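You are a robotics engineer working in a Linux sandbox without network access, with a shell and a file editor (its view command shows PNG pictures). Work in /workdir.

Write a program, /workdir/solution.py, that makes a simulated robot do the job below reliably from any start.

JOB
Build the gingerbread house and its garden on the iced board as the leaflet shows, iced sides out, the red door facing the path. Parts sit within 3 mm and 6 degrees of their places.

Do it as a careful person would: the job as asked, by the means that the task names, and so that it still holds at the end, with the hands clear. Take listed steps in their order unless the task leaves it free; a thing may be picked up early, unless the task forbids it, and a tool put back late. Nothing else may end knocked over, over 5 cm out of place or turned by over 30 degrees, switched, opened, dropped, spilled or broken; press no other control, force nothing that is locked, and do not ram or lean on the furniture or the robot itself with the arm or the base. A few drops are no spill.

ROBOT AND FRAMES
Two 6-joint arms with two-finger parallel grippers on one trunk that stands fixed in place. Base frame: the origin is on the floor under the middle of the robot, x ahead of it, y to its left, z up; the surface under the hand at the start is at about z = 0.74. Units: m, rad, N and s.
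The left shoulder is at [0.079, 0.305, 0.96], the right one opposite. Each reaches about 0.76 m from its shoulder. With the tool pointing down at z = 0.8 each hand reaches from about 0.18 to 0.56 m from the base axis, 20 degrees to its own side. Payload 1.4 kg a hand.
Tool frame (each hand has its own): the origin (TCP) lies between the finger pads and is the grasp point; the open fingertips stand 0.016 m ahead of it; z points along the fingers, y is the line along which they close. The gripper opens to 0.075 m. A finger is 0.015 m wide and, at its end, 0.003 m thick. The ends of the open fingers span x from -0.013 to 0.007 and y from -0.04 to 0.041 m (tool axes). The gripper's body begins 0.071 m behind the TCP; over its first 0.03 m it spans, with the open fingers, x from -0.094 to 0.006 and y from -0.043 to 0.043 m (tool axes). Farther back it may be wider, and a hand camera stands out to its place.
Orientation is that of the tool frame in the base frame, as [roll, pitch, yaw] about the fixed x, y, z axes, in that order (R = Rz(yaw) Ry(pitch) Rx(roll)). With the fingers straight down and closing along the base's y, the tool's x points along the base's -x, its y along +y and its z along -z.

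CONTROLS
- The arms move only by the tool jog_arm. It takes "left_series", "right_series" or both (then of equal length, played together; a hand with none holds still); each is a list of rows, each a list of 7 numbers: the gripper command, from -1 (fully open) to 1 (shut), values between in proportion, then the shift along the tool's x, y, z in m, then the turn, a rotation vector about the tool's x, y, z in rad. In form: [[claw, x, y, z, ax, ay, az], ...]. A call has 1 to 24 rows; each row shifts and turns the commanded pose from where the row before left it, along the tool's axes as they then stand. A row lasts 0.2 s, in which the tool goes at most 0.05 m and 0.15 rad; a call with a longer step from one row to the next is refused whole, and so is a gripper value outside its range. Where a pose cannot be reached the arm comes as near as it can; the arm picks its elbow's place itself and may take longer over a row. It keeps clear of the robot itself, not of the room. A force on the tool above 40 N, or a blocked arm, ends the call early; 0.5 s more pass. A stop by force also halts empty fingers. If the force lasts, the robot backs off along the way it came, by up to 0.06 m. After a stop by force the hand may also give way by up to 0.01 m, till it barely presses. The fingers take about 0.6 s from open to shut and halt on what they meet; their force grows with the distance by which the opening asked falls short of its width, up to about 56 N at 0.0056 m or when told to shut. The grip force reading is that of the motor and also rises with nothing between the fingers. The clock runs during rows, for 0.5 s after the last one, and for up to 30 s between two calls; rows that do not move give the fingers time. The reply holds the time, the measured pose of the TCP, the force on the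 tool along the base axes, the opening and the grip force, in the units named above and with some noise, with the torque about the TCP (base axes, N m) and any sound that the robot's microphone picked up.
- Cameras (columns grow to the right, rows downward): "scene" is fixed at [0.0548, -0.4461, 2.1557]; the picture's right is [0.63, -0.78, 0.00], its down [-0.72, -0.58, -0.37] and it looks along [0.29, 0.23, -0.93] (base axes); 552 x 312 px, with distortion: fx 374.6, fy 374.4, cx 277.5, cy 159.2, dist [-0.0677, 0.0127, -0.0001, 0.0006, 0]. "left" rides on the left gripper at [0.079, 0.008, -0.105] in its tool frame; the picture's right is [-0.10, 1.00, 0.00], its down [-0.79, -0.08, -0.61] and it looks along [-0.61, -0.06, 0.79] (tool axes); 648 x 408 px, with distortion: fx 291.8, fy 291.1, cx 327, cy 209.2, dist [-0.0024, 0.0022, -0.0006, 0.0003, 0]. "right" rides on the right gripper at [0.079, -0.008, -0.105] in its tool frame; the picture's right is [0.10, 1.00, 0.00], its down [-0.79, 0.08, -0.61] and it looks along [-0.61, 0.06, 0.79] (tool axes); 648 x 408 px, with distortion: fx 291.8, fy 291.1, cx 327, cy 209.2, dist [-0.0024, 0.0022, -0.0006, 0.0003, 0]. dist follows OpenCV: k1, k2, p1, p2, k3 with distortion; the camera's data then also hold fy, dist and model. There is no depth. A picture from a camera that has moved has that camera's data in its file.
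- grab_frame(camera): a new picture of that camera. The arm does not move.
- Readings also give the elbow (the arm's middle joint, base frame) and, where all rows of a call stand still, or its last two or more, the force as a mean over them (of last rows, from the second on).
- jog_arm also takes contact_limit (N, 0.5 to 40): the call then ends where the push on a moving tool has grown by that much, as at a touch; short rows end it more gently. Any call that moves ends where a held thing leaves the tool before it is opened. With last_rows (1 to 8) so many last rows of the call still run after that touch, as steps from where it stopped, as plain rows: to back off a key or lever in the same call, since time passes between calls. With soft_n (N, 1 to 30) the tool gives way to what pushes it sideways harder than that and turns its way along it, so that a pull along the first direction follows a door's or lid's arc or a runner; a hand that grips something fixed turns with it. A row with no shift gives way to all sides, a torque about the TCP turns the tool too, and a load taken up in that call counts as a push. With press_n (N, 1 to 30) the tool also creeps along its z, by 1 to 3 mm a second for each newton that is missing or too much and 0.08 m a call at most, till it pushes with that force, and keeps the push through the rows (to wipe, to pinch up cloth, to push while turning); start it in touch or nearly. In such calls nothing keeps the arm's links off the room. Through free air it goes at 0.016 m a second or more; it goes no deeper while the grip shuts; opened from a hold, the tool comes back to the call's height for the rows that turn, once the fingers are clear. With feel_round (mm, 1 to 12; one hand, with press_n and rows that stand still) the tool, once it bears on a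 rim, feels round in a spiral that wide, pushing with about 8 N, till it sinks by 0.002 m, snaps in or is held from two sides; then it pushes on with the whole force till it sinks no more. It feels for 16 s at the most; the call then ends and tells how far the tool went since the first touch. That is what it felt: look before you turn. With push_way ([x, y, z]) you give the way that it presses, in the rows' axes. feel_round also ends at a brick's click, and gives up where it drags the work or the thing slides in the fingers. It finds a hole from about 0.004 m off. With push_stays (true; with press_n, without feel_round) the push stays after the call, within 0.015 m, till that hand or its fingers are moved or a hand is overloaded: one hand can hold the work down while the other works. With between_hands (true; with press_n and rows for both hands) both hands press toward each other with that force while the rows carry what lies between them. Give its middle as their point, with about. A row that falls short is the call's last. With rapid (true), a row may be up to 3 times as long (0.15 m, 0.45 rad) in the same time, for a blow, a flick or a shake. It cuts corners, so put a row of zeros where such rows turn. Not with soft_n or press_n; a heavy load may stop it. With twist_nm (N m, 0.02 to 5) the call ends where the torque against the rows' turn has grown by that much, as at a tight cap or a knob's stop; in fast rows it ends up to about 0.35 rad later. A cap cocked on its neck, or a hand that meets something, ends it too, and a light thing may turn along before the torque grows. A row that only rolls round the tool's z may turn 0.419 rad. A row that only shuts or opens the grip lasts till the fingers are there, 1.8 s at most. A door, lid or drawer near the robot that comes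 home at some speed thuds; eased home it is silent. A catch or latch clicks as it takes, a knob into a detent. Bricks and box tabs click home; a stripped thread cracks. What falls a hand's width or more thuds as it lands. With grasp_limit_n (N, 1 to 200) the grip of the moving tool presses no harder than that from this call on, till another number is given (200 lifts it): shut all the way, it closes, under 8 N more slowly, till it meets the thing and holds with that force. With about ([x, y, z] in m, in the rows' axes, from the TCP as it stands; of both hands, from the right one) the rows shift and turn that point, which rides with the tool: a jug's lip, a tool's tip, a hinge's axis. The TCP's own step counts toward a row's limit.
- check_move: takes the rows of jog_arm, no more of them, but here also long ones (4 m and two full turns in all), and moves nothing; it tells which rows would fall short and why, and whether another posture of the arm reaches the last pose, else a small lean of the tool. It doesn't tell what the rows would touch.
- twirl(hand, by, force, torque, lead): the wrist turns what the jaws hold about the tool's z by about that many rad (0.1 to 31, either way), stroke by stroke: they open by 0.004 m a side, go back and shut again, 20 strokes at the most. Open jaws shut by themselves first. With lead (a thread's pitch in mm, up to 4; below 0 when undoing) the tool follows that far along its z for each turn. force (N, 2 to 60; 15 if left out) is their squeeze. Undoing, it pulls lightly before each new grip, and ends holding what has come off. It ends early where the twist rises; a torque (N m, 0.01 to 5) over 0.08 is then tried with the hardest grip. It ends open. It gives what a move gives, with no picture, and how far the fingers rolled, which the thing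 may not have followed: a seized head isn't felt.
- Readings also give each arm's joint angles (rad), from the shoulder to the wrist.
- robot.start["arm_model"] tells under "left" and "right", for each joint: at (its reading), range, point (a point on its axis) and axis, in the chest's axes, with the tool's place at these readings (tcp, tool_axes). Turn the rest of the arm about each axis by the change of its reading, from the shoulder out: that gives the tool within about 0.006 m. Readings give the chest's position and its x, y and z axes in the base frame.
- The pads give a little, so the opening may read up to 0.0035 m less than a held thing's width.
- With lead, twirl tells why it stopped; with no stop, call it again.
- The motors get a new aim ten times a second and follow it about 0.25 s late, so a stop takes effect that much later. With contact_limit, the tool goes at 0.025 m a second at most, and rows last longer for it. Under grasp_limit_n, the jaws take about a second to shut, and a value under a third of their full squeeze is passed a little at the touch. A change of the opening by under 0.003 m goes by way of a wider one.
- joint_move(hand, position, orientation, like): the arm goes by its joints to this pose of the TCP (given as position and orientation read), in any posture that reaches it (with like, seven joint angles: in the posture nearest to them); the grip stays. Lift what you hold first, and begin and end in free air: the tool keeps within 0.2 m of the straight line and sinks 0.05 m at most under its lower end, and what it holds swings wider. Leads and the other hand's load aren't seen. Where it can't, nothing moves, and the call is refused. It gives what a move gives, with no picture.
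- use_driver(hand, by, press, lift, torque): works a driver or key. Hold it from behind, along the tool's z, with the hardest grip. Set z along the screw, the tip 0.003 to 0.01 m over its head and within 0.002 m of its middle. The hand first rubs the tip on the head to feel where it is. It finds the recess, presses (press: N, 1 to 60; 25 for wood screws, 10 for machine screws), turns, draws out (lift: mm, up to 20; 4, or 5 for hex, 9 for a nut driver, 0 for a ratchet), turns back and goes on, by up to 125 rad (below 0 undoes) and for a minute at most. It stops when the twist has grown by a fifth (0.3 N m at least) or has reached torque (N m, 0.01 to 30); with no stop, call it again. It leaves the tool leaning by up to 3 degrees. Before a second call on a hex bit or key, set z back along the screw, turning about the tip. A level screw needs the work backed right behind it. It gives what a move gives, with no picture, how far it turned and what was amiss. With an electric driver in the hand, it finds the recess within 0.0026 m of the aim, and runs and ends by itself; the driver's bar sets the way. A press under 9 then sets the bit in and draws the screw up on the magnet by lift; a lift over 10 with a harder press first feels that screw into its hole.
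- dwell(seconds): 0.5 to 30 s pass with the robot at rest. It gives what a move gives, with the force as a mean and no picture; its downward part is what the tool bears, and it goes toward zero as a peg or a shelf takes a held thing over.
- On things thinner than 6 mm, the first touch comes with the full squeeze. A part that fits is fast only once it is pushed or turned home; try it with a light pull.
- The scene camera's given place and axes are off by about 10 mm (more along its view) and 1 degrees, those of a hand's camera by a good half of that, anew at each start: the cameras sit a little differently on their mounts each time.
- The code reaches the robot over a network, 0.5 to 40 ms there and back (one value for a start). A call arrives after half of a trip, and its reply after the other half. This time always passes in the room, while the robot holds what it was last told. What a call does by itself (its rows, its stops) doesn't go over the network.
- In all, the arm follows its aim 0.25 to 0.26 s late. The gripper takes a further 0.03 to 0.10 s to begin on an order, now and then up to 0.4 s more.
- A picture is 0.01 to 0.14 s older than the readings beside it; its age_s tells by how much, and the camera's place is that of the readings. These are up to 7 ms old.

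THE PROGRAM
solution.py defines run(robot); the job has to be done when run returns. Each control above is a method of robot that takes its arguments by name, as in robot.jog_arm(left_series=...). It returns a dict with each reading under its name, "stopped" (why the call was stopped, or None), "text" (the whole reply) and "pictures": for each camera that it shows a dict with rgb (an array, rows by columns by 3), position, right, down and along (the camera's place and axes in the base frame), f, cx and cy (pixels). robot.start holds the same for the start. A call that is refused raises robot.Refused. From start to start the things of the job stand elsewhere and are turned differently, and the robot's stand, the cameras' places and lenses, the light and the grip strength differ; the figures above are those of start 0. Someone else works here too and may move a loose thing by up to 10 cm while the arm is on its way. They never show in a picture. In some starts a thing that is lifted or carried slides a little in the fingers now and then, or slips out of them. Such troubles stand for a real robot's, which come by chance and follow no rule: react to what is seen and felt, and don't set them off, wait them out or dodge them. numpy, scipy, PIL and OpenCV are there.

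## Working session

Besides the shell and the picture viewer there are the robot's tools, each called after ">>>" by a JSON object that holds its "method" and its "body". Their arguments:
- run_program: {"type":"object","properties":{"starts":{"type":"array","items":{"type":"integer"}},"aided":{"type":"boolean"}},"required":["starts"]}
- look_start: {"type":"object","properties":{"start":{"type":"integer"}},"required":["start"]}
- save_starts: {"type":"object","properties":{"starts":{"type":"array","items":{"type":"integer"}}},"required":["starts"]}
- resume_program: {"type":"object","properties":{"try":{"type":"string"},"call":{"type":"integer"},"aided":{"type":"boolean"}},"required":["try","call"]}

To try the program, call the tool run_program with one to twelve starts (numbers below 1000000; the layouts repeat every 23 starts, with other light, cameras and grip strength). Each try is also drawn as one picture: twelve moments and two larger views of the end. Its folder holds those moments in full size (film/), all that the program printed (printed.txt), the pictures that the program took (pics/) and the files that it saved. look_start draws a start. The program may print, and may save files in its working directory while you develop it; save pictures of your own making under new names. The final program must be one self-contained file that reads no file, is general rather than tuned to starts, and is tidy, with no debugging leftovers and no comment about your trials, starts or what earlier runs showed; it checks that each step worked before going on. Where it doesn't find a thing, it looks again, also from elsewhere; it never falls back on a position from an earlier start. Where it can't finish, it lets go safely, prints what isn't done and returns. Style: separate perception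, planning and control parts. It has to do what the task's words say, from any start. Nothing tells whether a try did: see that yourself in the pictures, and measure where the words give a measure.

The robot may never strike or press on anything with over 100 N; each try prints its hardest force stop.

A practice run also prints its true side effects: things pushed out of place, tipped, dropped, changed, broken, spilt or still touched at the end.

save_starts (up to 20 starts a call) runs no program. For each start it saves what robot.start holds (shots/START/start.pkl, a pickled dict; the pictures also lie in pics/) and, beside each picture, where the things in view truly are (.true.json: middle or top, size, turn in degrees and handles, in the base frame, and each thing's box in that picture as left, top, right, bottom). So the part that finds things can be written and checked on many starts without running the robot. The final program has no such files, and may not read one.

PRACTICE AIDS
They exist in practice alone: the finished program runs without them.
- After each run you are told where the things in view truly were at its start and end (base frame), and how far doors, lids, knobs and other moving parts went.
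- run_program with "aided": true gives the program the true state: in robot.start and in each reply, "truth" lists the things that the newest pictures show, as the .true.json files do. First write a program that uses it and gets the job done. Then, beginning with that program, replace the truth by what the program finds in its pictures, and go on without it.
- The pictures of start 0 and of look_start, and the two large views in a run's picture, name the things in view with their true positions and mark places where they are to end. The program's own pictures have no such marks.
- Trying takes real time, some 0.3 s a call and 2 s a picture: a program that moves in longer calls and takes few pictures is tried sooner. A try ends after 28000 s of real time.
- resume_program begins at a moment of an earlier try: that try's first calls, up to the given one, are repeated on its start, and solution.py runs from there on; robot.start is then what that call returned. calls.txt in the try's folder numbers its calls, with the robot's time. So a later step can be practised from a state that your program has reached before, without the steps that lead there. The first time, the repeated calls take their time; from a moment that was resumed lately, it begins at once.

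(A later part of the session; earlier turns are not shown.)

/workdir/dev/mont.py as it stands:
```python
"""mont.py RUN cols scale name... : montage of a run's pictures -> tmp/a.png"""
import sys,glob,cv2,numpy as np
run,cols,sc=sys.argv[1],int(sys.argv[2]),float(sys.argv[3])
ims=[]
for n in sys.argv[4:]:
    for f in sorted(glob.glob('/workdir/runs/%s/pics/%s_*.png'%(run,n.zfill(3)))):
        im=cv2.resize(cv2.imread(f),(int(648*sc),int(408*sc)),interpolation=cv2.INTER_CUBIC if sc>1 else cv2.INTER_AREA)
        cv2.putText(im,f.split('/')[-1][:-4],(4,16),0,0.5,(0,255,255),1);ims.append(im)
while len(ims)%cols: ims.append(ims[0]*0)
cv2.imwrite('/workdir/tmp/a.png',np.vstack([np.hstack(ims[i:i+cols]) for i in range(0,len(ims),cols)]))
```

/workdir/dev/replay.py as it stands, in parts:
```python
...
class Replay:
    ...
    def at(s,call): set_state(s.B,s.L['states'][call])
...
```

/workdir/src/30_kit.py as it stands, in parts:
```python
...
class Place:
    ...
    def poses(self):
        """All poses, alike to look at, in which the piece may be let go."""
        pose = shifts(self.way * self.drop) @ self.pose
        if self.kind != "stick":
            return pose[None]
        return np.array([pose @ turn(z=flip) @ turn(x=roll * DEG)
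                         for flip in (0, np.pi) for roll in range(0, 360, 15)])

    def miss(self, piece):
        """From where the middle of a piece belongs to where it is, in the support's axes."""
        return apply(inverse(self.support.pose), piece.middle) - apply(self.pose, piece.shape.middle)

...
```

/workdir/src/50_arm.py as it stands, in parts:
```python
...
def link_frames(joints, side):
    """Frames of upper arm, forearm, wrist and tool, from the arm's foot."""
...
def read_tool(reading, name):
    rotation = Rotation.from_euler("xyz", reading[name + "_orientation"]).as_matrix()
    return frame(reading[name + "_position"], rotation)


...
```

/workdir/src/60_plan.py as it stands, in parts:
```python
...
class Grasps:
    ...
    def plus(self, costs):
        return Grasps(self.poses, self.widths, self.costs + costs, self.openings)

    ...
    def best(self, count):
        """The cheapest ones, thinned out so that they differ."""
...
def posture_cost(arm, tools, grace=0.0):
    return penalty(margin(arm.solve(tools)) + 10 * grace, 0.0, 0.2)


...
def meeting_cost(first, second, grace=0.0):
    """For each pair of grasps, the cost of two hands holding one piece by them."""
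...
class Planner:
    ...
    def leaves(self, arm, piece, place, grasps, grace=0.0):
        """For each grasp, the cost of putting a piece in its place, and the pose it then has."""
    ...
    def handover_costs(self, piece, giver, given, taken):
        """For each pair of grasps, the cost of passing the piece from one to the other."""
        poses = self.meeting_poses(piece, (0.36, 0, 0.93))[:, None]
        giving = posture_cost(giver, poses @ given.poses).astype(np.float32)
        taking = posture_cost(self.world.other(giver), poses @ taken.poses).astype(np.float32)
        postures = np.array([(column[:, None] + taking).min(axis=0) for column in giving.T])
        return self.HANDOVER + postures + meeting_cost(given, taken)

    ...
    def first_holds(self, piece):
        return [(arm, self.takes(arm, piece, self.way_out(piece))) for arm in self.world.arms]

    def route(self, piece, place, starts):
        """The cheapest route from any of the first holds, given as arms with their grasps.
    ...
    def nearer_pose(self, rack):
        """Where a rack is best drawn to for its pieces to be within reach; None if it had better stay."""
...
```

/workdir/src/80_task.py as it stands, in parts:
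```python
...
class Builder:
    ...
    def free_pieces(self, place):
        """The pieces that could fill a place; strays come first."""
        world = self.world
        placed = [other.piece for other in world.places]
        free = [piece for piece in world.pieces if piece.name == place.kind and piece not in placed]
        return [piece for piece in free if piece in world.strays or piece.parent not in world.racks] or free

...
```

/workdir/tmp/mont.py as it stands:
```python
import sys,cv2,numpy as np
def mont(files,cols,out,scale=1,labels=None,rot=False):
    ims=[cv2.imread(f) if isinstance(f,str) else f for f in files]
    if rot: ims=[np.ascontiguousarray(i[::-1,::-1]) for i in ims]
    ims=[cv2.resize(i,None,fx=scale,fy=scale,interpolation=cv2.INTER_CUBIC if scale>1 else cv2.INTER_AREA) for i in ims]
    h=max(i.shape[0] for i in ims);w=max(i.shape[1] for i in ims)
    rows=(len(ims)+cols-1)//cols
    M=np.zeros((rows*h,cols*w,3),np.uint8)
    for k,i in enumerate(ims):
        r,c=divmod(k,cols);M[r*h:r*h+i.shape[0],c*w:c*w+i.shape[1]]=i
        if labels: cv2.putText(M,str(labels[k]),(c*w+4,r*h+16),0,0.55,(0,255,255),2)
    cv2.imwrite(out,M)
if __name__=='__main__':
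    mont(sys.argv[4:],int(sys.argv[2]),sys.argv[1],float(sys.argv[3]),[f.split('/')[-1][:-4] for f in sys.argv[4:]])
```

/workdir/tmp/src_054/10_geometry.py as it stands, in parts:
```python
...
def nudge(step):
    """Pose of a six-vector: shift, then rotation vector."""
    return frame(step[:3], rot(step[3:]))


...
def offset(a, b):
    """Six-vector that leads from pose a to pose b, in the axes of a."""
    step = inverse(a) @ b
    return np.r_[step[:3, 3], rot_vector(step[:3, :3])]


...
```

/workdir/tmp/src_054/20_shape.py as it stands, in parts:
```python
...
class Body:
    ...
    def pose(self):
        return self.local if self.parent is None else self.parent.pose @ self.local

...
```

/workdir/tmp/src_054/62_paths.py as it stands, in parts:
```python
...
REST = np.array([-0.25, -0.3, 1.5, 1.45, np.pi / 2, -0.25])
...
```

```bash
cd /workdir && head -60 runs/056_start1/notes.txt | cut -c1-220; echo ......; grep -n "Trying\|DROP\|FOUND" runs/056_start10/notes.txt | cut -c1-200; cat dev/replay.py
```

```text
REJ   fit0 R 0s: board 244/0.23 | scene camera 1.6/5, board 11.3/11
REJ   fit1 R 0s: board 164/0.18 | scene camera 1.0/4, board 19.8/6
REJ   fit2 R 0s: board 165/0.17 | scene camera 0.9/3, board 8.3/4
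 > 0 locate board 
 > 5 locate garden rack 
 > 8 locate board 
 > 10 locate panel rack 
 > 13 shove panel rack [-25. -70.   0.  -0.  -0.   0.]
 > 35 locate panel rack 
 > take 10.5 l(w7 -33,56 z+3+0-10 y+0+10+0 c0.8) r(w7 19,11 z-7+0+7 y+0-10+0 c0.2) l(w7 19,67 z-9+0-5 y+0-10+0 c0.6)
 > hand_over 9.8 r(w7 19,11 z-7+0+7 y+0-10+0 c0.2)
 > hand_over 5.1 l(w7 19,67 z-9+0-5 y+0-10+0 c0.6)
 > insert 0.3 
 s101(-0.9 -5.4 12.8) p102(2.3 -0.6 1.9)F4 s104(0.7 -0.8 3.3) p105(1.3 0.2 1.2)F3 s107(1.0 -0.6 0.4) placed111(0.9 -0.4 0.4)
== call 111 t=207 real=313 back gable
 > take 0.5 l(w7 -27,47 z+7+0-7 y+0+10+0 c0.4)
 > insert 0.1 
 s137(0.0 -3.3 17.8) p138(0.3 -0.6 10.4)F3 s140(1.1 -1.7 11.3) p142(-1.2 -0.3 1.2)F2 s144(-0.1 -0.6 1.4) placed148(0.1 -0.3 0.3)
== call 148 t=258 real=375 front gable
 > take 7.9 l(w7 -4,51 z-5+0-9 y+0-10+0 c3.3)
 > insert 4.0 
 > hand_over 13.8 r(w7 30,5 z-9+0+5 y+0-10+0 c0.3)
 > hand_over 9.3 l(w7 -4,51 z-5+0-9 y+0-10+0 c5.1)
 > insert 2.4 
 s218(-0.1 -3.0 27.3) p219(-0.8 -2.3 12.6)F1 p220(-0.6 -1.9 1.2)F1 s222(0.3 -1.3 1.5) placed226(-0.6 -1.4 0.2)
== call 226 t=392 real=513 left wall
Trying again: no way to bring the right wall to its place.
Trying again: no way to bring the right wall to its place.
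Trying again: no way to bring the right wall to its place.
Trying again: no way to bring the right wall to its place.
Trying again: no way to bring the right wall to its place.
Trying again: no way to bring the right wall to its place.
Trying again: no way to bring the right wall to its place.
Trying again: no way to bring the right wall to its place.
FAILED right wall
 > take 0.5 r(w8 5,60 z+5+0-9 y+0+10+0 c0.3)
 > insert 0.2 
 s250(-3.3 -2.2 20.7) p251(-3.0 0.2 10.6)F6 s253(-3.3 -0.6 11.5) p255(-1.2 0.2 10.3)F3 s257(-2.3 -0.8 11.5) p259(-0.5 2.3 11.0)F6 s261(-1.3 1.2 11.5) p263(0.6 -0.8 10.9)F8 s265(-0.3 -1.8 11.5) p267(-0.3 2.0 11.2)F5 s269(
== call 298 t=484 real=626 left cane
 > take 1.2 r(w8 6,60 z+0+0-10 y+0-10+0 c1.0)
 > insert 0.2 
 s325(-4.2 -2.1 20.6) p326(-3.1 -0.2 11.4)F6 s328(-3.6 -1.5 11.4) p330(-0.1 -0.2 11.2)F6 s332(-1.1 -1.4 11.4) p334(0.8 1.2 3.9)F1 p335(0.2 1.7 -0.4)F5 s337(-0.2 0.4 -0.6) placed341(1.6 0.5 -0.6)
== call 341 t=542 real=688 right cane
 > take 1.0 r(w7 -1,53 z-5+0-9 y+0-10+0 c0.8)
 > insert 0.2 
 s369(-1.2 -1.8 17.3) p370(-1.9 0.2 7.7)F1 p371(-1.6 0.3 1.2)F3 s373(-1.2 -0.8 1.1) placed377(-0.4 -0.1 0.3)
== call 377 t=594 real=737 left tree
 > take 0.9 r(w7 7,31 z+0+0-10 y+0+10+0 c0.6)
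 > insert 0.3 

DROP call 399 small tree from [ 0.53 -0.29  0.84] 
Trying again: a piece has slipped out of the fingers.
 > 399 search small tree 
Trying again: the small tree is nowhere to be seen.
 > 429 search small tree 
Trying again: the small tree is nowhere to be seen.
 > 457 search small tree 
Trying again: the small tree is nowhere to be seen.
 > 483 search small tree 
Trying again: the small tree is nowhere to be seen.
......
21:Trying again: the left hand does not get round the door gable.
23:Trying again: the left hand does not get round the door gable.
39:DROP call 322 wall from [ 0.52 -0.1   0.94] 
40:Trying again: a piece has slipped out of the fingers.
42:FOUND call 325 wall at [ 0.51 -0.14  0.77] ny -1.00 on board stray
46:Trying again: the right hand missed the wall.
49:FOUND call 345 wall at [ 0.52 -0.14  0.77] ny 0.98 on board stray
50:Trying again: no way to bring the right wall to its place.
52:FOUND call 347 wall at [ 0.52 -0.14  0.77] ny 0.99 on board stray
55:Trying again: the right hand missed the wall.
57:FOUND call 362 wall at [ 0.52 -0.14  0.78] ny 0.99 on board stray
60:Trying again: the right hand missed the wall.
62:FOUND call 376 wall at [ 0.52 -0.14  0.78] ny 0.99 on board stray
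65:Trying again: the right hand missed the wall.
67:FOUND call 392 wall at [ 0.52 -0.14  0.78] ny 0.99 on board stray
70:Trying again: the right hand missed the wall.
72:FOUND call 406 wall at [ 0.52 -0.14  0.78] ny 0.99 on board stray
75:Trying again: the right hand missed the wall.
"""Offline: restore a run's fit and draw it.  exec(open('dev/replay.py').read()); R=Replay('025')"""
exec(open('/workdir/dev/lib.py').read())
sys.path.insert(0,'/workdir/dev')
import zlib
from pic import pics_of
_h=open('/workdir/dev/hooks.py').read()
exec(_h[_h.index('def all_bodies'):_h.index('def mark')])
_PL=[]
class Replay:
    def __init__(s,run):
        s.dir,s.L,s.P=pics_of(run);st=copy.deepcopy(s.L['start'])
        for c,p in st['pictures'].items():
            f=s.dir+'/pics/000_%s.png'%c
            p['rgb']=cv2.imread(f)[:,:,::-1].copy() if _g.glob(f) else np.zeros(p['rgb'],np.uint8)
        class R: start=st
        s.B=Builder(R);s.W=s.B.world
    def reply(s,call): return s.L['log'][call-1-s.L['call0']][2]
    def view(s,call,cam=None):
        W=s.W
        if call==0:
            cam=cam or 'scene';p=s.B.start['pictures'][cam]
        else:
            name,kw,k=s.L['log'][call-1-s.L['call0']];cam=kw['camera']
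            p=dict(k['pictures'][cam],rgb=cv2.imread(s.P[call])[:,:,::-1].copy())
        return View(p,{'scene':W.overhead,'left':W.arms[0].camera,'right':W.arms[1].camera}[cam],W.bodies())
    def at(s,call): set_state(s.B,s.L['states'][call])
    def before_fit(s,i):
        f=s.L['fits'][i];S=dict(f['state']);c=S['cov']
        if c.ndim==1:
            n=int((np.sqrt(8*len(c)+1)-1)/2);M=np.zeros((n,n));M[np.triu_indices(n)]=c;S['cov']=M+M.T-np.diag(M.diagonal())
        set_state(s.B,S);L=all_bodies(s.W)
        return [s.view(*v) for v in f['views']],[L[k] for k in f['wanted']],f['stages']
    def fit(s,i):
        V,wanted,stages=s.before_fit(i);F=Fit(s.W.belief,V,wanted,stages);F.accept();return F
def crop(I,box,scale=1):
    x0,y0,x1,y1=[int(v*scale) for v in box];return I[y0:y1,x0:x1]
def photo(v):
    I=np.clip(v.photo,0,255).astype(np.uint8)[:,:,::-1];return np.ascontiguousarray(I[::-1,::-1] if v.size[0]>600 else I)
def outline(v,s=4,bodies=None):
    """photo enlarged, with the model's face borders"""
    w=v.but(lens=scaled_lens(v.lens,s/2),size=(v.size[0]*s//2,v.size[1]*s//2));D=Drawing(w,1);F=D.faces
    I=cv2.resize(np.clip(v.photo,0,255).astype(np.uint8)[:,:,::-1],None,fx=s,fy=s,interpolation=cv2.INTER_CUBIC)
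    key=D.bodies[F]*100+D.paints[F]
    e=np.zeros(F.shape,bool);e[1:]|=key[1:]!=key[:-1];e[:,1:]|=key[:,1:]!=key[:,:-1]
    I[e]=(0.4*I[e]+0.6*np.array([255,255,0])).astype(np.uint8)
    return np.ascontiguousarray(I[::-1,::-1]) if v.size[0]>600 else I
```

```bash
cd /workdir && cat src/62_paths.py; cat src/50_arm.py
```

```text
class Stuck(Exception):
    """A step did not work out."""


REST = np.array([-0.25, -0.3, 1.5, 1.45, np.pi / 2, -0.25])
HAND_SPOTS = np.array([(0, 0, 0.03, 1), (0.09, 0, -0.11, 1), (-0.09, 0, -0.08, 1)])


def detours(arm, joints):
    """Postures near the given one, from which the hand has more room."""
    tool = arm.frames(joints)[-1]
    inward = (arm.foot - tool)[:3, 3] * (1, 1, 0)
    up, back, inward = np.array([0, 0, 1.0]), -tool[:3, 2], inward / norm(inward)
    aside = np.cross(up, inward)
    steps = [0.04 * up, 0.04 * back, 0.09 * up, 0.09 * back, 0.06 * up + 0.03 * inward,
             0.13 * up + 0.07 * inward, 0.06 * up + 0.1 * inward, 0.07 * (up + back), 0.15 * up,
             0.07 * up + 0.04 * (inward + aside), 0.07 * up + 0.04 * (inward - aside),
             0.02 * up + 0.05 * inward, 0.03 * (up + inward + aside), 0.03 * (up + inward - aside)]
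    postures = arm.solve(shifts(np.array(steps)) @ tool)
    return list(postures[margin(postures) > min(margin(joints) - 0.02, 0.03)])


def look_out(world, arm, tool, support):
    """A posture over a tool pose, high enough to miss these things even if they were moved."""
    top = max(apply(body.pose, body.shape.corners)[:, 2].max() for body in world.on(support))
    layer = Boxes(shift(0.5, 0, top - 0.2)[None], np.array([(0.6, 1.0, 0.2)]))
    joints = arm.solve(tool)
    postures = np.array([joints] + detours(arm, joints))
    moved = np.linalg.norm(arm.frames(postures)[-1][:, :3, 3] - tool[:3, 3], axis=1)
    merit = (np.minimum(arm.boxes(postures).gap(layer), 0.012) - 0.05 * moved
             + np.minimum(arm.boxes(postures).gap(world.obstacles()), 0.015)
             + 0.1 * np.minimum(margin(postures), 0.05))
    return postures[merit.argmax()]


def joint_line(a, b, step):
    return np.linspace(a, b, int(np.abs(b - a).max() / step) + 2)


def find_path(world, arm, goal, least_gap=0.003):
    """Postures to pass on the way to the goal, with as little time near things as can be; or None."""
    obstacles, ends = world.around(arm), np.array([arm.joints, goal])
    end_gaps, end_points = arm.boxes(ends).gap(obstacles), arm.frames(ends)[-1][:, :3, 3]
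    leaving, arriving = ([tuple(posture) for posture in [end] + detours(arm, end)] for end in ends)
    halfways = [REST, (ends[0] + REST) / 2, (goal + REST) / 2] + [np.r_[end[0], REST[1:5], goal[5]] for end in ends]

    @functools.lru_cache(maxsize=None)
    def risk(a, b):
        line = joint_line(np.array(a), np.array(b), 0.035)
        gaps, tools = arm.boxes(line).gap(obstacles), arm.frames(line)[-1]
        travelled = np.linalg.norm(tools[:, None, :3, 3] - end_points, axis=2)
        wanted = np.minimum((end_gaps - 0.3 * np.abs(end_gaps) + 0.05 * travelled).min(axis=1), 0.008)
        if np.any(gaps < np.minimum(wanted, least_gap)):
            return np.inf
        steps = np.linalg.norm(np.diff(tools[:, :3] @ HAND_SPOTS.T, axis=0), axis=1).max(axis=1)
        danger = np.exp(-np.maximum(gaps, 0) / 0.008) - np.exp(-5)
        return 60 * steps @ (danger[1:] + danger[:-1]) + 20 * np.any(gaps < wanted)

    trails = []
    for first, last, halfway in itertools.product(leaving, arriving, [None] + halfways):
        trail = [first, last] if halfway is None else [first, tuple(halfway), last]
        length = np.abs(np.diff([leaving[0]] + trail + [arriving[0]], axis=0)).max(axis=1)
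        trails.append((risk(leaving[0], first) + risk(last, arriving[0]) + np.sum(length + 0.1 * (length > 0)), trail))
    least, best = np.inf, None
    for cost, trail in sorted(trails):
        if cost + 0.2 >= least:
            break
        for a, b in zip(trail, trail[1:]):
            cost += risk(a, b) if cost < least else 0
        if cost < least:
            least, best = cost, [np.array(posture) for posture in trail + [arriving[0]]]
    return best


def looking_at(arm, point, distances, off_centre):
    """Tool poses from which the hand's camera sees a point past the fingers."""
    draws = np.random.default_rng(0).uniform(-1, 1, (6, 4000))
    azimuth, height, below, aside, roll = (np.array([0, 39, 11, 0, 0])[:, None] + draws[:5] * np.array(
        [180, 31, 0.5 * off_centre, off_centre, 60])[:, None]) * DEG
    distance = np.interp(draws[5], (-1, 1), distances)
    level = frame(rotation=[[0, 0, 1], [1, 0, 0], [0, 1, 0]])
    cameras = (shifts(point) @ turns(2, azimuth) @ turns(1, height) @ level
               @ shifts(np.outer(distance, (0, 0, -1))) @ turns(2, roll) @ turns(0, -below) @ turns(1, aside))
    return cameras @ inverse(arm.camera.local)


def overviews(world, arm, spot, distance, count=3):
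    """Easy postures, high over the table, from which the hand sees a spot from different sides."""
    tools = looking_at(arm, spot, (distance, distance + 0.09), 8)
    postures = arm.solve(tools)
    eyes = (tools @ arm.camera.local)[:, :3, 3]
    rank = (0.3 * np.abs(postures - REST).sum(axis=1) - np.minimum(margin(postures), 0.4)
            + 3 * np.linalg.norm(eyes - spot, axis=1))
    rank[(tools[:, 2, 3] < 0.92) | (margin(postures) < 0.05)] = np.inf
    able = np.flatnonzero(np.isfinite(rank))
    if len(able):
        rank[able[arm.boxes(postures[able]).gap(world.obstacles()) < 0.02]] = np.inf
    chosen = []
    while len(chosen) < count and np.isfinite(rank).any():
        chosen.append(rank.argmin())
        rank[np.linalg.norm(eyes - eyes[chosen[-1]], axis=1) < 0.12] = np.inf
    return list(postures[chosen])


def sharpness(world, arm, piece, reference):
    """What the arm's picture would tell of the piece's pose relative to the reference bodies."""
    edges = Edges(arm.sight.but(bodies=world.bodies()), [piece] + reference, 2)
    spreads = [np.linalg.inv(4 * edges.information(bodies, piece.pose) + np.diag(np.repeat(sigma, 3) ** -2.0))
               for bodies, sigma in (([piece], (0.01, 0.1)), (reference, (0.002, 0.005)))]
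    return np.linalg.inv(spreads[0] + spreads[1] * bool(reference))


def viewpoint(world, arm, piece, reference, spots, keep_out, known, avoid):
    """Postures from which the arm sees where the given spots of a piece are, best first."""
    point = apply(piece.pose, spots.mean(axis=0))
    postures = np.r_[arm.joints[None], arm.solve(looking_at(arm, point, (0.16, 0.36), 22))]
    postures = postures[margin(postures) > 0.1]
    gaps = np.minimum(arm.boxes(postures).gap(world.obstacles()), arm.boxes(postures).gap(keep_out) - 0.01)
    postures = postures[gaps > 0.02]
    eyes = (arm.frames(postures)[-1] @ arm.camera.local)[:, :3, 3]
    effort = 0.1 * np.abs(postures - arm.joints).max(axis=1) + 0.1 / margin(postures)
    effort[np.all(postures == arm.joints, axis=1)] = 0
    for eye in avoid:
        effort += 5 * (np.linalg.norm(eyes - eye, axis=1) < 0.07)
    levers = np.vstack([np.c_[np.eye(3), np.cross(np.eye(3), spot).T] for spot in spots])

    def blur(information):
        return np.sqrt(np.trace(levers @ np.linalg.inv(information) @ levers.T) / len(spots))

    rank, choices = effort + 4 * np.linalg.norm(eyes - point, axis=1), []
    for _ in range(min(36, len(postures))):
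        index = rank.argmin()
        with arm.supposed(postures[index]):
            remaining = blur(known + sharpness(world, arm, piece, reference))
        if remaining < 0.85 * blur(known):
            choices.append((remaining * (1 + 0.4 * effort[index]), index))
        rank += 1.2 * np.exp(-np.sum((eyes - eyes[index]) ** 2, axis=1) / 0.05 ** 2)
    return [postures[index] for _, index in sorted(choices)]


def resting_spots(world, arm):
    """Postures in which the held piece all but touches a free spot of the table, best first."""
    spots = np.array([(x, y * arm.side, 0) for x in (0.27, 0.33, 0.4) for y in (0.05, 0.15, 0.25, 0.35, 0.5)])
    tools = (shifts(spots)[:, None] @ TURNINGS[TURNINGS[:, 2, 2] < -0.4]).reshape(-1, 4, 4)
    poses = tools @ arm.held.local
    tools[:, 2, 3] = TABLE_Z + 0.005 - (poses[:, 2, :3] @ arm.held.shape.corners.T + poses[:, 2, 3:]).min(axis=1)
    postures = arm.solve(tools)
    postures = postures[margin(postures) > 0.1]
    things = Boxes.join([body.boxes() for body in world.things() if body is not arm.held])
    gaps = np.minimum(arm.boxes(postures).gap(things), 4 * arm.boxes(postures, load=False).gap(FURNITURE))
    return postures[np.argsort(-gaps)[:3]]


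def opening_to_leave(world, arm):
    """The opening at which the fingers are drawn back with the most room to all sides."""
    obstacles = world.around(arm)
    openings = np.minimum(arm.width + np.array([LEEWAY, 0.01, 0.014, 0.018, 0.024, 0.03]), FULL_OPENING)
    tools = arm.tool.pose @ shifts(np.outer(np.linspace(0, STAND_OFF, 6), (0, 0, -1)))
    gaps = [finger_boxes(tools, opening).gap(obstacles, 0.012) for opening in openings]
    return openings[np.argmax(np.min(gaps, axis=1) + 0.3 * np.mean(gaps, axis=1))]


# ============================================================================
# The arms: kinematics, and where they truly are for what they read
# ============================================================================

SIDES = {"left": 1, "right": -1}
JOINT_LOW = np.array([-2.58, -1.535, 0.035, -1.535, 0.035, -2.059])
JOINT_HIGH = np.array([3.019, 2.059, 3.054, 1.535, 3.106, 2.059])
UPPER_ARM, FOREARM, FOREARM_BEND = 0.264, np.hypot(0.245, 0.06), np.arctan2(0.06, 0.245)
FULL_OPENING = 0.075
HOLDING = 1.6  # the least squeeze, in N, at which the fingers count as holding something
PALM, FINGERS = palm_shape(), [finger_shape(1), finger_shape(-1)]
LINKS = link_shapes()
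WAKE = wake_shape()


def link_frames(joints, side):
    """Frames of upper arm, forearm, wrist and tool, from the arm's foot."""
    q = np.moveaxis(np.asarray(joints, float), -1, 0)
    upper = turns(2, -side * q[0]) @ shift(x=0.02) @ turns(1, q[1])
    fore = upper @ shift(z=UPPER_ARM) @ turns(1, q[2] - np.pi / 2)
    wrist = fore @ shift(0.245, 0, 0.06) @ turns(1, q[3])
    tool = (wrist @ shift(x=0.074) @ turns(2, side * (q[4] - np.pi / 2)) @ turns(0, -side * q[5])
            @ (shift(0.1663, 0, -0.044) @ turn(y=np.pi / 2)))
    return upper, fore, wrist, tool


def joint_angles(tools, side):
    """Inverse of link_frames; beyond reach the elbow comes out straight."""
    x, z = tools[..., :3, 0], tools[..., :3, 2]
    wrist = tools[..., :3, 3] - 0.1663 * z - 0.044 * x
    swing = np.arctan2(wrist[..., 1], wrist[..., 0])
    cos, sin = np.cos(swing), np.sin(swing)
    x, z = ((cos * v[..., 0] + sin * v[..., 1], cos * v[..., 1] - sin * v[..., 0], v[..., 2])
            for v in (x, z))
    pitch, yaw = np.arctan2(-z[2], z[0]), np.arcsin(np.clip(z[1], -1, 1))
    cos, sin = np.cos(pitch), np.sin(pitch)
    out = np.hypot(wrist[..., 0], wrist[..., 1]) - 0.02 - 0.074 * cos
    up = wrist[..., 2] + 0.074 * sin
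    bend = np.arccos(np.clip((out ** 2 + up ** 2 - UPPER_ARM ** 2 - FOREARM ** 2)
                             / (2 * UPPER_ARM * FOREARM), -1, 1))
    shoulder = np.arctan2(out, up) - np.arctan2(FOREARM * np.sin(bend),
                                                UPPER_ARM + FOREARM * np.cos(bend))
    elbow = bend + FOREARM_BEND
    roll = np.arctan2(x[1] * np.cos(yaw) - (cos * x[0] - sin * x[2]) * np.sin(yaw),
                      -sin * x[0] - cos * x[2])
    return np.stack([-side * swing, shoulder, elbow, pitch - shoulder - elbow + np.pi / 2,
                     np.pi / 2 + side * yaw, -side * roll], axis=-1)


def margin(joints):
    """How far the joints are from their limits and from singular postures, in rad."""
    limits = np.minimum(joints - JOINT_LOW, JOINT_HIGH - joints).min(axis=-1)
    straight = 0.7 * (joints[..., 2] - FOREARM_BEND - 0.25)
    return np.minimum(np.minimum(limits, straight), 1.3 - np.abs(joints[..., 4] - np.pi / 2))


def finger_frames(opening):
    return [shifts(np.multiply.outer(0.5 * opening, (0, side, 0))) for side in (1, -1)]


def finger_boxes(tools, opening):
    return Boxes.join([finger.boxes.at(tools @ local) for finger, local in zip(FINGERS, finger_frames(opening))])


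def hand_boxes(tools, opening):
    return Boxes.join([PALM.boxes.at(tools), finger_boxes(tools, opening)])


def read_tool(reading, name):
    rotation = Rotation.from_euler("xyz", reading[name + "_orientation"]).as_matrix()
    return frame(reading[name + "_position"], rotation)


def read_camera(picture):
    axes = np.array([picture["right"], picture["down"], picture["along"]], float).T
    return frame(picture["position"], orthonormal(axes))


class Flaws:
    """An arm's errors: the place of its foot, its joints' zeros and their backlash."""

    SIGMA = np.r_[[0.006] * 3, [0.02] * 3, 0.01, 0.025, 0.03, 0.04, 0.04, 0.04, [0.002] * 6]

    def __init__(self):
        self.values = np.r_[np.zeros(12), 0.002, np.zeros(5)]

    def move(self, step):
        self.values = self.values + step


class Arm:
    """One arm's readings, and the estimate of its true tool and camera."""

    BACKLASH = 0.003

    def __init__(self, name, start, belief):
        self.name, self.side, self.belief = name, SIDES[name], belief
        self.foot = shift(0.06, 0.3 * self.side, 0.96)
        read = read_tool(start, name)
        self.mount = inverse(read) @ read_camera(start["pictures"][name])
        self.joints = self.read_joints(read)
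        self.slack_side = np.zeros(6)
        self.flaws = Flaws()
        self.tool = Body(name + " hand", PALM, local=read)
        self.camera = Body(name + " camera", parent=self.tool, local=self.mount)
        self.fingers = [Body(name + " finger", shape, self.tool) for shape in FINGERS]
        self.links = [Body(name + " link", shape) for shape in LINKS]
        self.sight = View(start["pictures"][name], self.camera, [])
        self.held = None
        belief.doubt(self.flaws, Flaws.SIGMA)
        belief.doubt(self.camera, (0.003, 0.003, 0.005, 0.007, 0.007, 0.007))
        belief.doubt(self.tool, np.zeros(6))
        self.follow(read, memory=0.0)
        self.take_reading(start)

    def read_joints(self, read):
        return joint_angles(inverse(self.foot) @ read, self.side)

    def read_pose(self, joints):
        return self.foot @ link_frames(joints, self.side)[-1]

    def frames(self, joints, flaws=None):
        """True frames of the links at these joint readings."""
        flaws = self.flaws.values if flaws is None else flaws
        foot = self.foot @ nudge(flaws[:6])
        true = joints + flaws[6:12] - flaws[12:] * self.slack_side
        return [foot @ link for link in link_frames(true, self.side)]

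    def solve(self, tools):
        """Joint readings at which the tool is truly at these poses."""
        flaws = self.flaws.values
        true = joint_angles(inverse(self.foot @ nudge(flaws[:6])) @ tools, self.side)
        beyond = true[..., 2:3] <= FOREARM_BEND
        return np.where(beyond, true, true - flaws[6:12] + flaws[12:] * self.slack_side)

    def sensitivity(self):
        """The modelled tool pose, and how it changes with each flaw."""
        pose = self.frames(self.joints)[-1]
        others = [self.frames(self.joints, self.flaws.values + 1e-5 * e)[-1] for e in np.eye(18)]
        return pose, np.array([offset(pose, other) for other in others]).T / 1e-5

    def follow(self, read, memory=None):
        """Carry the estimate of the true tool over to a new reading."""
        joints = self.read_joints(read)
        change = joints - self.joints
        if memory is None:
            if np.abs(change).max() < 1e-5:
                return
            memory = np.exp(-np.abs(change).max() / 0.3)
        old_pose, old = self.sensitivity()
        self.joints = joints
        self.slack_side = np.clip(self.slack_side + change / self.BACKLASH, -1, 1)
        pose, new = self.sensitivity()
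        self.tool.local = pose @ nudge(memory * offset(old_pose, self.tool.local))
        by_joint = new[:, 6:12] * np.minimum(0.5 * np.abs(change), 0.0012)
        noise = by_joint @ by_joint.T + np.diag(
            (1 - memory ** 2) * np.repeat((0.001, 0.003), 3) ** 2 + np.repeat((1e-4, 4e-4), 3) ** 2)
        self.belief.predict(self.tool, [self.flaws, self.tool],
                            np.c_[new - memory * old, memory * np.eye(6)], noise)

    def take_reading(self, reading):
        self.follow(read_tool(reading, self.name))
        self.angles = list(reading[self.name + "_joint angles"])
        self.opening = reading[self.name + "_grip_width"]
        self.squeeze = reading[self.name + "_finger_force"]
        for finger, local in zip(self.fingers, finger_frames(self.opening)):
            finger.local = local

    def grips(self, width):
        return self.squeeze > HOLDING and self.opening > width - 0.005

    def has_dropped(self):
        return self.held is not None and not self.grips(self.width)

    def take_picture(self, picture):
        self.follow(read_camera(picture) @ inverse(self.mount))

    def bodies(self):
        for link, pose in zip(self.links, self.frames(self.joints)):
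            link.local = pose
        return [self.tool] + self.fingers + self.links

    @contextlib.contextmanager
    def supposed(self, joints):
        """For a while, the arm counts as standing at these joint readings."""
        before = self.joints, self.tool.local
        self.joints, self.tool.local = joints, self.frames(joints)[-1]
        try:
            yield
        finally:
            self.joints, self.tool.local = before

    def link_boxes(self, joints):
        return Boxes.join([link.boxes.at(pose) for link, pose in zip(LINKS, self.frames(joints))])

    def boxes(self, joints=None, opening=None, load=True):
        """The room that the arm and its load take at these joint readings."""
        joints = self.joints if joints is None else joints
        tools = self.frames(joints)[-1]
        parts = [self.link_boxes(joints), hand_boxes(tools, self.opening if opening is None else opening)]
        if load and self.held:
            parts.append(self.held.shape.boxes.at(tools @ self.held.local))
        return Boxes.join(parts)
```

```bash
cd /workdir && cat > tmp/u1.py <<'E'
exec(open('/workdir/dev/replay.py').read())
R=Replay('056_start1');R.at(226);W=R.W;B=R.B;P=B.planner
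pl=W.places[3];print(pl.name,[ (p.name,p.parent.name,np.round(p.middle,3)) for p in B.free_pieces(pl)], W.strays)
for piece in B.free_pieces(pl):
    for arm,g in P.first_holds(piece): print(arm.name,'take',g.costs.min(),np.isfinite(g.costs).sum())
    for arm in W.arms:
        c=P.leaves(arm,piece,pl,P.grasps['wall'])[0];print(arm.name,'leave',c.min(),np.isfinite(c).sum())
print('board',np.round(W.board.middle,3),[np.round(r.middle,3) for r in W.racks])
print(P.nearer_pose(piece.parent), B.attempts)
E
python3 tmp/u1.py; sed -n 18,30p runs/056_start10/notes.txt | cut -c1-200
```

```text
right wall [('wall', 'panel rack', array([0.485, 0.222, 0.775]))] set()
left take 0.1372504571948969 523
right take inf 0
left leave inf 0
right leave 0.2959305064303607 6
board [ 0.506 -0.052  0.753] [array([0.512, 0.308, 0.749]), array([ 0.531, -0.388,  0.755])]
None Counter()
 s127(-3.7 -0.5 8.6 ~3.4) p129(-1.2 -0.3 10.8)F4 s131(-2.7 0.7 11.1) p133(-0.2 -0.3 1.0)F2 s135(0.4 -0.5 1.0) placed139(0.5 -0.6 0.6)
== call 139 t=264 real=379 back gable
 > take 8.2 l(w7 -56,36 z+0+0-10 y+0+10+0 c2.2) r(w7 58,24 z-9+0-5 y+0-10+0 c1.5)
Trying again: the left hand does not get round the door gable.
 > take 9.9 l(w7 -56,36 z+0+0-10 y+0+10+0 c3.9) r(w7 58,24 z-9+0-5 y+0-10+0 c1.5)
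Trying again: the left hand does not get round the door gable.
 > take 9.8 l(w7 27,61 z-3+0-10 y+0+10+0 c0.5) r(w7 -19,11 z+7+0+7 y+0+10+0 c0.2) l(w7 -29,68 z+7+0-7 y+0+10+0 c0.5)
 > hand_over 9.3 r(w7 -19,11 z+7+0+7 y+0+10+0 c0.2)
 > hand_over 4.7 l(w7 -29,68 z+7+0-7 y+0+10+0 c0.5)
 > insert 0.1 
   SLID fit86 [-1  0  4  2 -7 -3]
 s242(-1.7 -0.5 18.5) p243(-1.8 -0.7 3.8)F1 p244(-1.3 0.1 0.1)F2 s246(-0.6 0.1 0.5) placed250(-0.5 0.1 0.4)
== call 250 t=457 real=582 front gable
```

```bash
cd /workdir && cat >> tmp/u1.py <<'E'
r=P.route(piece,pl,P.first_holds(piece));print(r.cost)
G=P.grasps['wall'];first=P.first_holds(piece)[0][1];last=G.plus(P.leaves(W.arms[1],piece,pl,G)[0])
l=last.best(60);print(len(G),len(l),np.round(l.costs,2),np.round(l.poses[:,:3,3]*1e3),np.round(l.poses[:,:3,2],2))
f=first.best(60);H=P.handover_costs(piece,W.arms[0],f,l);print(np.isfinite(H).sum(),np.isfinite(meeting_cost(f,l)).sum())
print('left wall miss',W.places[2].miss(W.places[2].piece), [np.round(offset(p.pose,p.piece.local)*1e3,1) for p in W.places[:3]])
E
python3 tmp/u1.py | tail -22
```

```text
right wall [('wall', 'panel rack', array([0.485, 0.222, 0.775]))] set()
left take 0.1372504571948969 523
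right take inf 0
left leave inf 0
right leave 0.2959305064303607 6
board [ 0.506 -0.052  0.753] [array([0.512, 0.308, 0.749]), array([ 0.531, -0.388,  0.755])]
None Counter()
inf
2406 6 [1.67 4.56 5.07 6.93 5.79 5.76] [[ 4.  0. 51.]
 [ 0.  0. 57.]
 [ 8.  0. 58.]
 [18.  0. 62.]
 [-2.  0. 62.]
 [ 6.  0. 62.]] [[ 0.5   0.   -0.87]
 [ 0.5   0.   -0.87]
 [ 0.5   0.   -0.87]
 [ 0.71  0.   -0.71]
 [ 0.5   0.   -0.87]
 [ 0.5   0.   -0.87]]
0 0
left wall miss [-0.001 -0.001  0.   ] [array([-0.1,  0.2,  0.2, -4.4, -2.8,  4.3]), array([-0.5, -0.5,  0.4, 36.7,  3.6, 11.8]), array([  1.5,  -0.7,   0.2,  -2.3,  -3.2, -10.4])]
```

```bash
cd /workdir && cat dev/lib.py; cat > tmp/u2.py <<'E'
exec(open('/workdir/dev/replay.py').read())
R=Replay('056_start1');R.at(226);W=R.W;B=R.B;P=B.planner
pl=W.places[3];piece=B.free_pieces(pl)[0]
G=P.grasps['wall']
def rep(tag):
    c=P.leaves(W.arms[1],piece,pl,G)[0];print(tag,'leave',c.min(),np.isfinite(c).sum(),'route',P.route(piece,pl,P.first_holds(piece)).cost)
rep('as is')
first=P.first_holds(piece)[0][1];last=G.plus(P.leaves(W.arms[1],piece,pl,G)[0]);l=last.best(60)
f=first[np.isfinite(first.costs)];M=meeting_cost(l,f);print('all firsts',np.isfinite(M).sum(),(M+l.costs[:,None]+f.costs).min())
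tools=W.board.pose@pl.pose@G.poses;print('posture ok',np.isfinite(posture_cost(W.arms[1],tools)).sum())
for p in W.places[:3]: p.piece.local=p.pose
rep('upright')
E
python3 tmp/u2.py; grep -l . runs/05[0-4]_start{1,24,47,70,93}/printed.txt 2>/dev/null; ls -d runs/*start{1,24,47,70,93,116} 2>/dev/null
```

```text
import glob as _g,pickle,json,time,sys
import os
if os.path.exists("/workdir/tmp/a.png"): os.remove("/workdir/tmp/a.png")
for _f in sorted(_g.glob('/workdir/src/*.py')): exec(compile(open(_f).read(),_f,'exec'))
np.set_printoptions(precision=3,suppress=True,linewidth=170)
sys.path.insert(0,'/workdir/tmp')
from mont import mont
def overlay(e,s=2):
    v=e.view;I=cv2.resize(np.clip(v.photo,0,255).astype(np.uint8)[:,:,::-1],None,fx=s,fy=s,interpolation=cv2.INTER_CUBIC)
    for p,o in zip(e.pixels,e.found() if len(e.pixels) else []):
        q=(p+.5)*s*e.shrink-.5
        cv2.circle(I,(int(q[0]*8),int(q[1]*8)),int(3*s),(0,255,0) if o else (255,0,255),-1,cv2.LINE_AA,3)
    return np.ascontiguousarray(I[::-1,::-1]) if v.size[0]>600 else I
def synth(v,learn=True):
    I=np.clip(Drawing(v,1).paint(v.photo,learn),0,255).astype(np.uint8)[:,:,::-1]
    return np.ascontiguousarray(I[::-1,::-1] if v.size[0]>600 else I)
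def start_of(n): return pickle.load(open(f'/workdir/shots/{n}/start.pkl','rb'))
def truth_of(n):
    T={}
    for f in _g.glob(f'/workdir/shots/{n}/pics/*.true.json'):
        for t in json.load(open(f))['things']:
            for k,m in (('iced house board','board'),('wall panel rack','panel rack'),('garden piece rack','garden rack')):
                if t['name']==k: T[m]=(t['centre'][0],t['centre'][1],t['yaw'])
    return T
as is leave 0.2959305064303607 6 route inf
all firsts 0 inf
posture ok 250
upright leave 0.27488039789661134 17 route 11.394660225540338
runs/051_start1/printed.txt
runs/050_start24/printed.txt
runs/053_start70/printed.txt
runs/002_start1
runs/042_start47
runs/045_start47
runs/048_start24
runs/049_start24
runs/050_start24
runs/051_start1
runs/053_start70
runs/056_start1
```

```bash
cd /workdir && sed -n 36,80p runs/056_start10/notes.txt | cut -c1-180; cat dev/truth.py dev/pic.py dev/fit.py; python3 dev/truth.py 056_start10 wall 322 410 | cut -c1-200 | tail -12
```

```text
 > hand_over 10.0 r(w7 -61,25 z+9+0-5 y+0+10+0 c5.8)
 > insert 0.8 

DROP call 322 wall from [ 0.52 -0.1   0.94] 
Trying again: a piece has slipped out of the fingers.
 > 322 search wall 
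FOUND call 325 wall at [ 0.51 -0.14  0.77] ny -1.00 on board stray
 > take 17.8 r(w11 -50,18 z+0+9-5 y+10+0+0 c6.0) l(w7 17,4 z-10+0+3 y+0-10+0 c0.3) r(w7 4,51 z+5+0-9 y+0+10+0 c3.0)
  !! call 339 heard: crash
   339 pinch right 11.0 -> 5.0 mm 11.5 N
Trying again: the right hand missed the wall.
 > 341 search wall 
REJ   fit141 N 345r: wall 257/0.47 | wall 6.0/80
FOUND call 345 wall at [ 0.52 -0.14  0.77] ny 0.98 on board stray
Trying again: no way to bring the right wall to its place.
 > 345 search wall 
FOUND call 347 wall at [ 0.52 -0.14  0.77] ny 0.99 on board stray
 > take 16.8 r(w58 24,29 z-5-9+0 y+0+0+10 c4.9) l(w7 -30,5 z+9+0+5 y+0+10+0 c0.3) r(w7 4,51 z+5+0-9 y+0+10+0 c3.0)
   358 pinch right 58.0 -> 0.2 mm 39.9 N
Trying again: the right hand missed the wall.
 > 360 search wall 
FOUND call 362 wall at [ 0.52 -0.14  0.78] ny 0.99 on board stray
 > take 17.2 r(w58 24,29 z-5-9+0 y+0+0+10 c5.4) l(w7 -30,5 z+9+0+5 y+0+10+0 c0.3) r(w7 4,51 z+5+0-9 y+0+10+0 c2.9)
   372 pinch right 58.0 -> 0.8 mm 0.0 N
Trying again: the right hand missed the wall.
 > 374 search wall 
FOUND call 376 wall at [ 0.52 -0.14  0.78] ny 0.99 on board stray
 > take 18.7 r(w58 24,29 z-7-7+0 y+0+0+10 c6.9) l(w7 -30,5 z+9+0+5 y+0+10+0 c0.3) r(w7 4,51 z+5+0-9 y+0+10+0 c2.9)
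   388 pinch right 58.0 -> 0.0 mm 39.7 N
Trying again: the right hand missed the wall.
 > 390 search wall 
FOUND call 392 wall at [ 0.52 -0.14  0.78] ny 0.99 on board stray
 > take 20.1 r(w58 24,29 z-5-9+0 y+0+0+10 c8.3) l(w7 -30,5 z+9+0+5 y+0+10+0 c0.3) r(w7 4,51 z+5+0-9 y+0+10+0 c2.9)
   402 pinch right 58.0 -> 0.3 mm 0.0 N
Trying again: the right hand missed the wall.
 > 404 search wall 
FOUND call 406 wall at [ 0.52 -0.14  0.78] ny 0.99 on board stray
 > take 20.9 r(w11 50,16 z+0-7-7 y-10+0+0 c9.2) l(w7 -30,5 z+9+0+5 y+0+10+0 c0.3) r(w7 4,51 z+5+0-9 y+0+10+0 c2.9)
   422 pinch right 11.0 -> 0.2 mm 9.4 N
Trying again: the right hand missed the wall.
FAILED right wall
== call 424 t=755 real=824 end; pictures 109
MISSING ['right wall', 'left roof', 'right roof', 'ridge', 'left cane', 'right cane', 'left tree', 'right tree', 'left fence', 'right fence'] cpu 99
"""truth.py RUN name c0 c1 : truth of a thing over calls"""
import sys,pickle,zlib,glob,numpy as np
L=pickle.loads(zlib.decompress(open(sorted(glob.glob('/workdir/runs/%s*'%sys.argv[1]))[0]+'/log.pkl','rb').read()))
for c in range(int(sys.argv[3]),int(sys.argv[4])+1):
    n,kw,k=L['log'][c-1-L['call0']]
    T=[(np.round(np.array(t['centre'])*1e3,1).tolist(),t.get('yaw'),t.get('tilt')) for t in (k.get('truth') or []) if sys.argv[2] in t['name']]
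    g=' '.join('%s %s w%.1f f%.1f'%(a[0],np.round(np.array(k[a+'_position'])*1e3).astype(int),k[a+'_grip_width']*1e3,k[a+'_finger_force']) for a in ('left','right') if a+'_position' in k and (a+'_series' in kw))
    print(c,n[:4],kw.get('camera',''),g,T,(k.get('stopped') or '')[:60])
"""pic.py RUN cols scale call[:cam][:x0,y0,x1,y1] ... -> tmp/a.png ; calls are hook call numbers"""
import os
if os.path.exists("/workdir/tmp/a.png"): os.remove("/workdir/tmp/a.png")
import sys,glob,json,cv2,numpy as np,re
sys.path.insert(0,'/workdir/tmp')
from mont import mont
import pickle,zlib
def pics_of(run):
    d=sorted(glob.glob('/workdir/runs/%s*'%run))[0]
    L=pickle.loads(zlib.decompress(open(d+'/log.pkl','rb').read()))
    fs=[f for f in sorted(glob.glob(d+'/pics/*.png'),key=lambda f:int(f.split('/')[-1].split('_')[0])) if not f.split('/')[-1].startswith('000_')]
    calls=[(i+1+L['call0'],kw['camera']) for i,(n,kw,k) in enumerate(L['log']) if n=='grab_frame']
    fs=fs[len(fs)-len(calls):] if calls else []
    P={c:f for (c,cam),f in zip(calls,fs)}
    for (c,cam),f in zip(calls,fs): assert cam in f,(c,cam,f)
    return d,L,P
if __name__=='__main__':
    d,L,P=pics_of(sys.argv[1]);ims=[];lab=[]
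    for a in sys.argv[4:]:
        p=a.split(':');f=P[int(p[0])];I=cv2.imread(f)
        if 'scene' not in f: I=np.ascontiguousarray(I[::-1,::-1])
        if len(p)>1: x0,y0,x1,y1=map(int,p[1].split(','));I=I[y0:y1,x0:x1]
        ims.append(I);lab.append(p[0]+f.split('_')[-1][0])
    mont(ims,int(sys.argv[2]),'/workdir/tmp/a.png',float(sys.argv[3]),lab)
"""fit.py RUN fitindex... : photo, model, overlay for each view"""
exec(open('/workdir/dev/replay.py').read())
R=Replay(sys.argv[1]);ims=[]
for i in sys.argv[2:]:
    F=R.fit(int(i))
    for e in F.edges:
        v=e.view.but(bodies=R.W.bodies());o=overlay(e,1)
        ims+=[o,synth(v)]
mont(ims,2,'tmp/a.png')
399 jog_  r [ 495 -150  779] w72.1 f0.2 [([540.0, -8.0, 795.0], 180.0, 0), ([-7763.0, 4826.0, -60000.0], 27.0, 90), ([507.0, 299.0, 749.0], -95.0, 0)] 
400 grab right  [([540.0, -8.0, 795.0], 180.0, 0), ([-7763.0, 4826.0, -60000.0], 27.0, 90), ([507.0, 299.0, 749.0], -95.0, 0)] 
401 jog_  r [ 497 -149  776] w72.1 f0.1 [([540.0, -8.0, 795.0], 180.0, 0), ([-7763.0, 4826.0, -60000.0], 27.0, 90), ([507.0, 299.0, 749.0], -95.0, 0)] 
402 jog_  r [ 498 -150  776] w0.3 f0.0 [([540.0, -8.0, 795.0], 180.0, 0), ([-7763.0, 4826.0, -60000.0], 27.0, 90), ([507.0, 299.0, 749.0], -95.0, 0)] 
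403 jog_  r [ 498 -151  776] w72.3 f0.1 [([540.0, -8.0, 795.0], 180.0, 0), ([-7763.0, 4826.0, -60000.0], 27.0, 90), ([507.0, 299.0, 749.0], -95.0, 0)] 
404 jog_  r [ 475 -166  812] w72.3 f0.0 [([540.0, -8.0, 795.0], 180.0, 0), ([-7763.0, 4826.0, -60000.0], 27.0, 90), ([507.0, 299.0, 749.0], -95.0, 0)] 
405 jog_  r [ 419 -214  925] w72.3 f0.1 [([540.0, -8.0, 795.0], 180.0, 0), ([-7763.0, 4826.0, -60000.0], 27.0, 90), ([507.0, 299.0, 749.0], -95.0, 0)] 
406 grab right  [([540.0, -8.0, 795.0], 180.0, 0), ([-7763.0, 4826.0, -60000.0], 27.0, 90), ([507.0, 299.0, 749.0], -95.0, 0)] 
407 jog_  r [ 452 -158  903] w72.3 f0.1 [([540.0, -8.0, 795.0], 180.0, 0), ([-7763.0, 4826.0, -60000.0], 27.0, 90), ([507.0, 299.0, 749.0], -95.0, 0)] 
408 jog_  r [ 462 -153  905] w72.3 f0.1 [([540.0, -8.0, 795.0], 180.0, 0), ([-7763.0, 4826.0, -60000.0], 27.0, 90), ([507.0, 299.0, 749.0], -95.0, 0)] 
409 jog_  r [ 462 -153  905] w0.0 f38.1 [([540.0, -8.0, 795.0], 180.0, 0), ([-7763.0, 4826.0, -60000.0], 27.0, 90), ([507.0, 299.0, 749.0], -95.0, 0)] 
410 jog_  r [ 462 -153  905] w18.3 f0.0 [([540.0, -8.0, 795.0], 180.0, 0), ([-7763.0, 4826.0, -60000.0], 27.0, 90), ([507.0, 299.0, 749.0], -95.0, 0)] 
```

```bash
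cd /workdir && cat > tmp/u3.py <<'E'
exec(open('/workdir/dev/lib.py').read())
import zlib
Z=[];T=[]
for d in sorted(_g.glob('runs/05[23]_*')):
    try: L=pickle.loads(zlib.decompress(open(d+'/log.pkl','rb').read()))
    except Exception: continue
    t0=0;pose={}
    for n,kw,k in L['log']:
        if 'left_position' not in k: continue
        for a in('left','right'):
            P=read_tool(k,a)
            if 1.6<k[a+'_finger_force']<12 and 0.004<k[a+'_grip_width']<0.008:
                rows=kw.get(a+'_series')
                if rows and a in pose:
                    Q=pose[a]
                    for r in rows: Q=Q@nudge(np.array(r[1:]));Z.append((Q@[0,0,.03,1])[2]);T.append((k['time']-t0)/len(rows))
                else: Z.append((P@[0,0,.03,1])[2]);T.append(k['time']-t0)
            pose[a]=P
        t0=k['time']
Z=np.array(Z);T=np.array(T);print(T.sum())
for z in (0.82,0.86,0.9,0.92,0.94,0.96,0.98,1.0): print(z,'%.2f'%(T[Z>z].sum()/T.sum()))
print(link_frames(REST,1)[-1][:3,3]+(0.06,0.3,0.96))
E
python3 tmp/u3.py; ls -d runs/05[23]_* | tr '\n' ' '
```

```text
6455.300000000001
0.82 0.67
0.86 0.54
0.9 0.44
0.92 0.41
0.94 0.37
0.96 0.27
0.98 0.12
1.0 0.04
[0.275 0.366 1.125]
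runs/052_start2 runs/052_start34 runs/053_start69 runs/053_start70 runs/053_start73 runs/053_start75 runs/053_start78 runs/053_start80 runs/053_start83 runs/053_start84 runs/053_start85 runs/053_start87 runs/053_start90 runs/053_start91 
```

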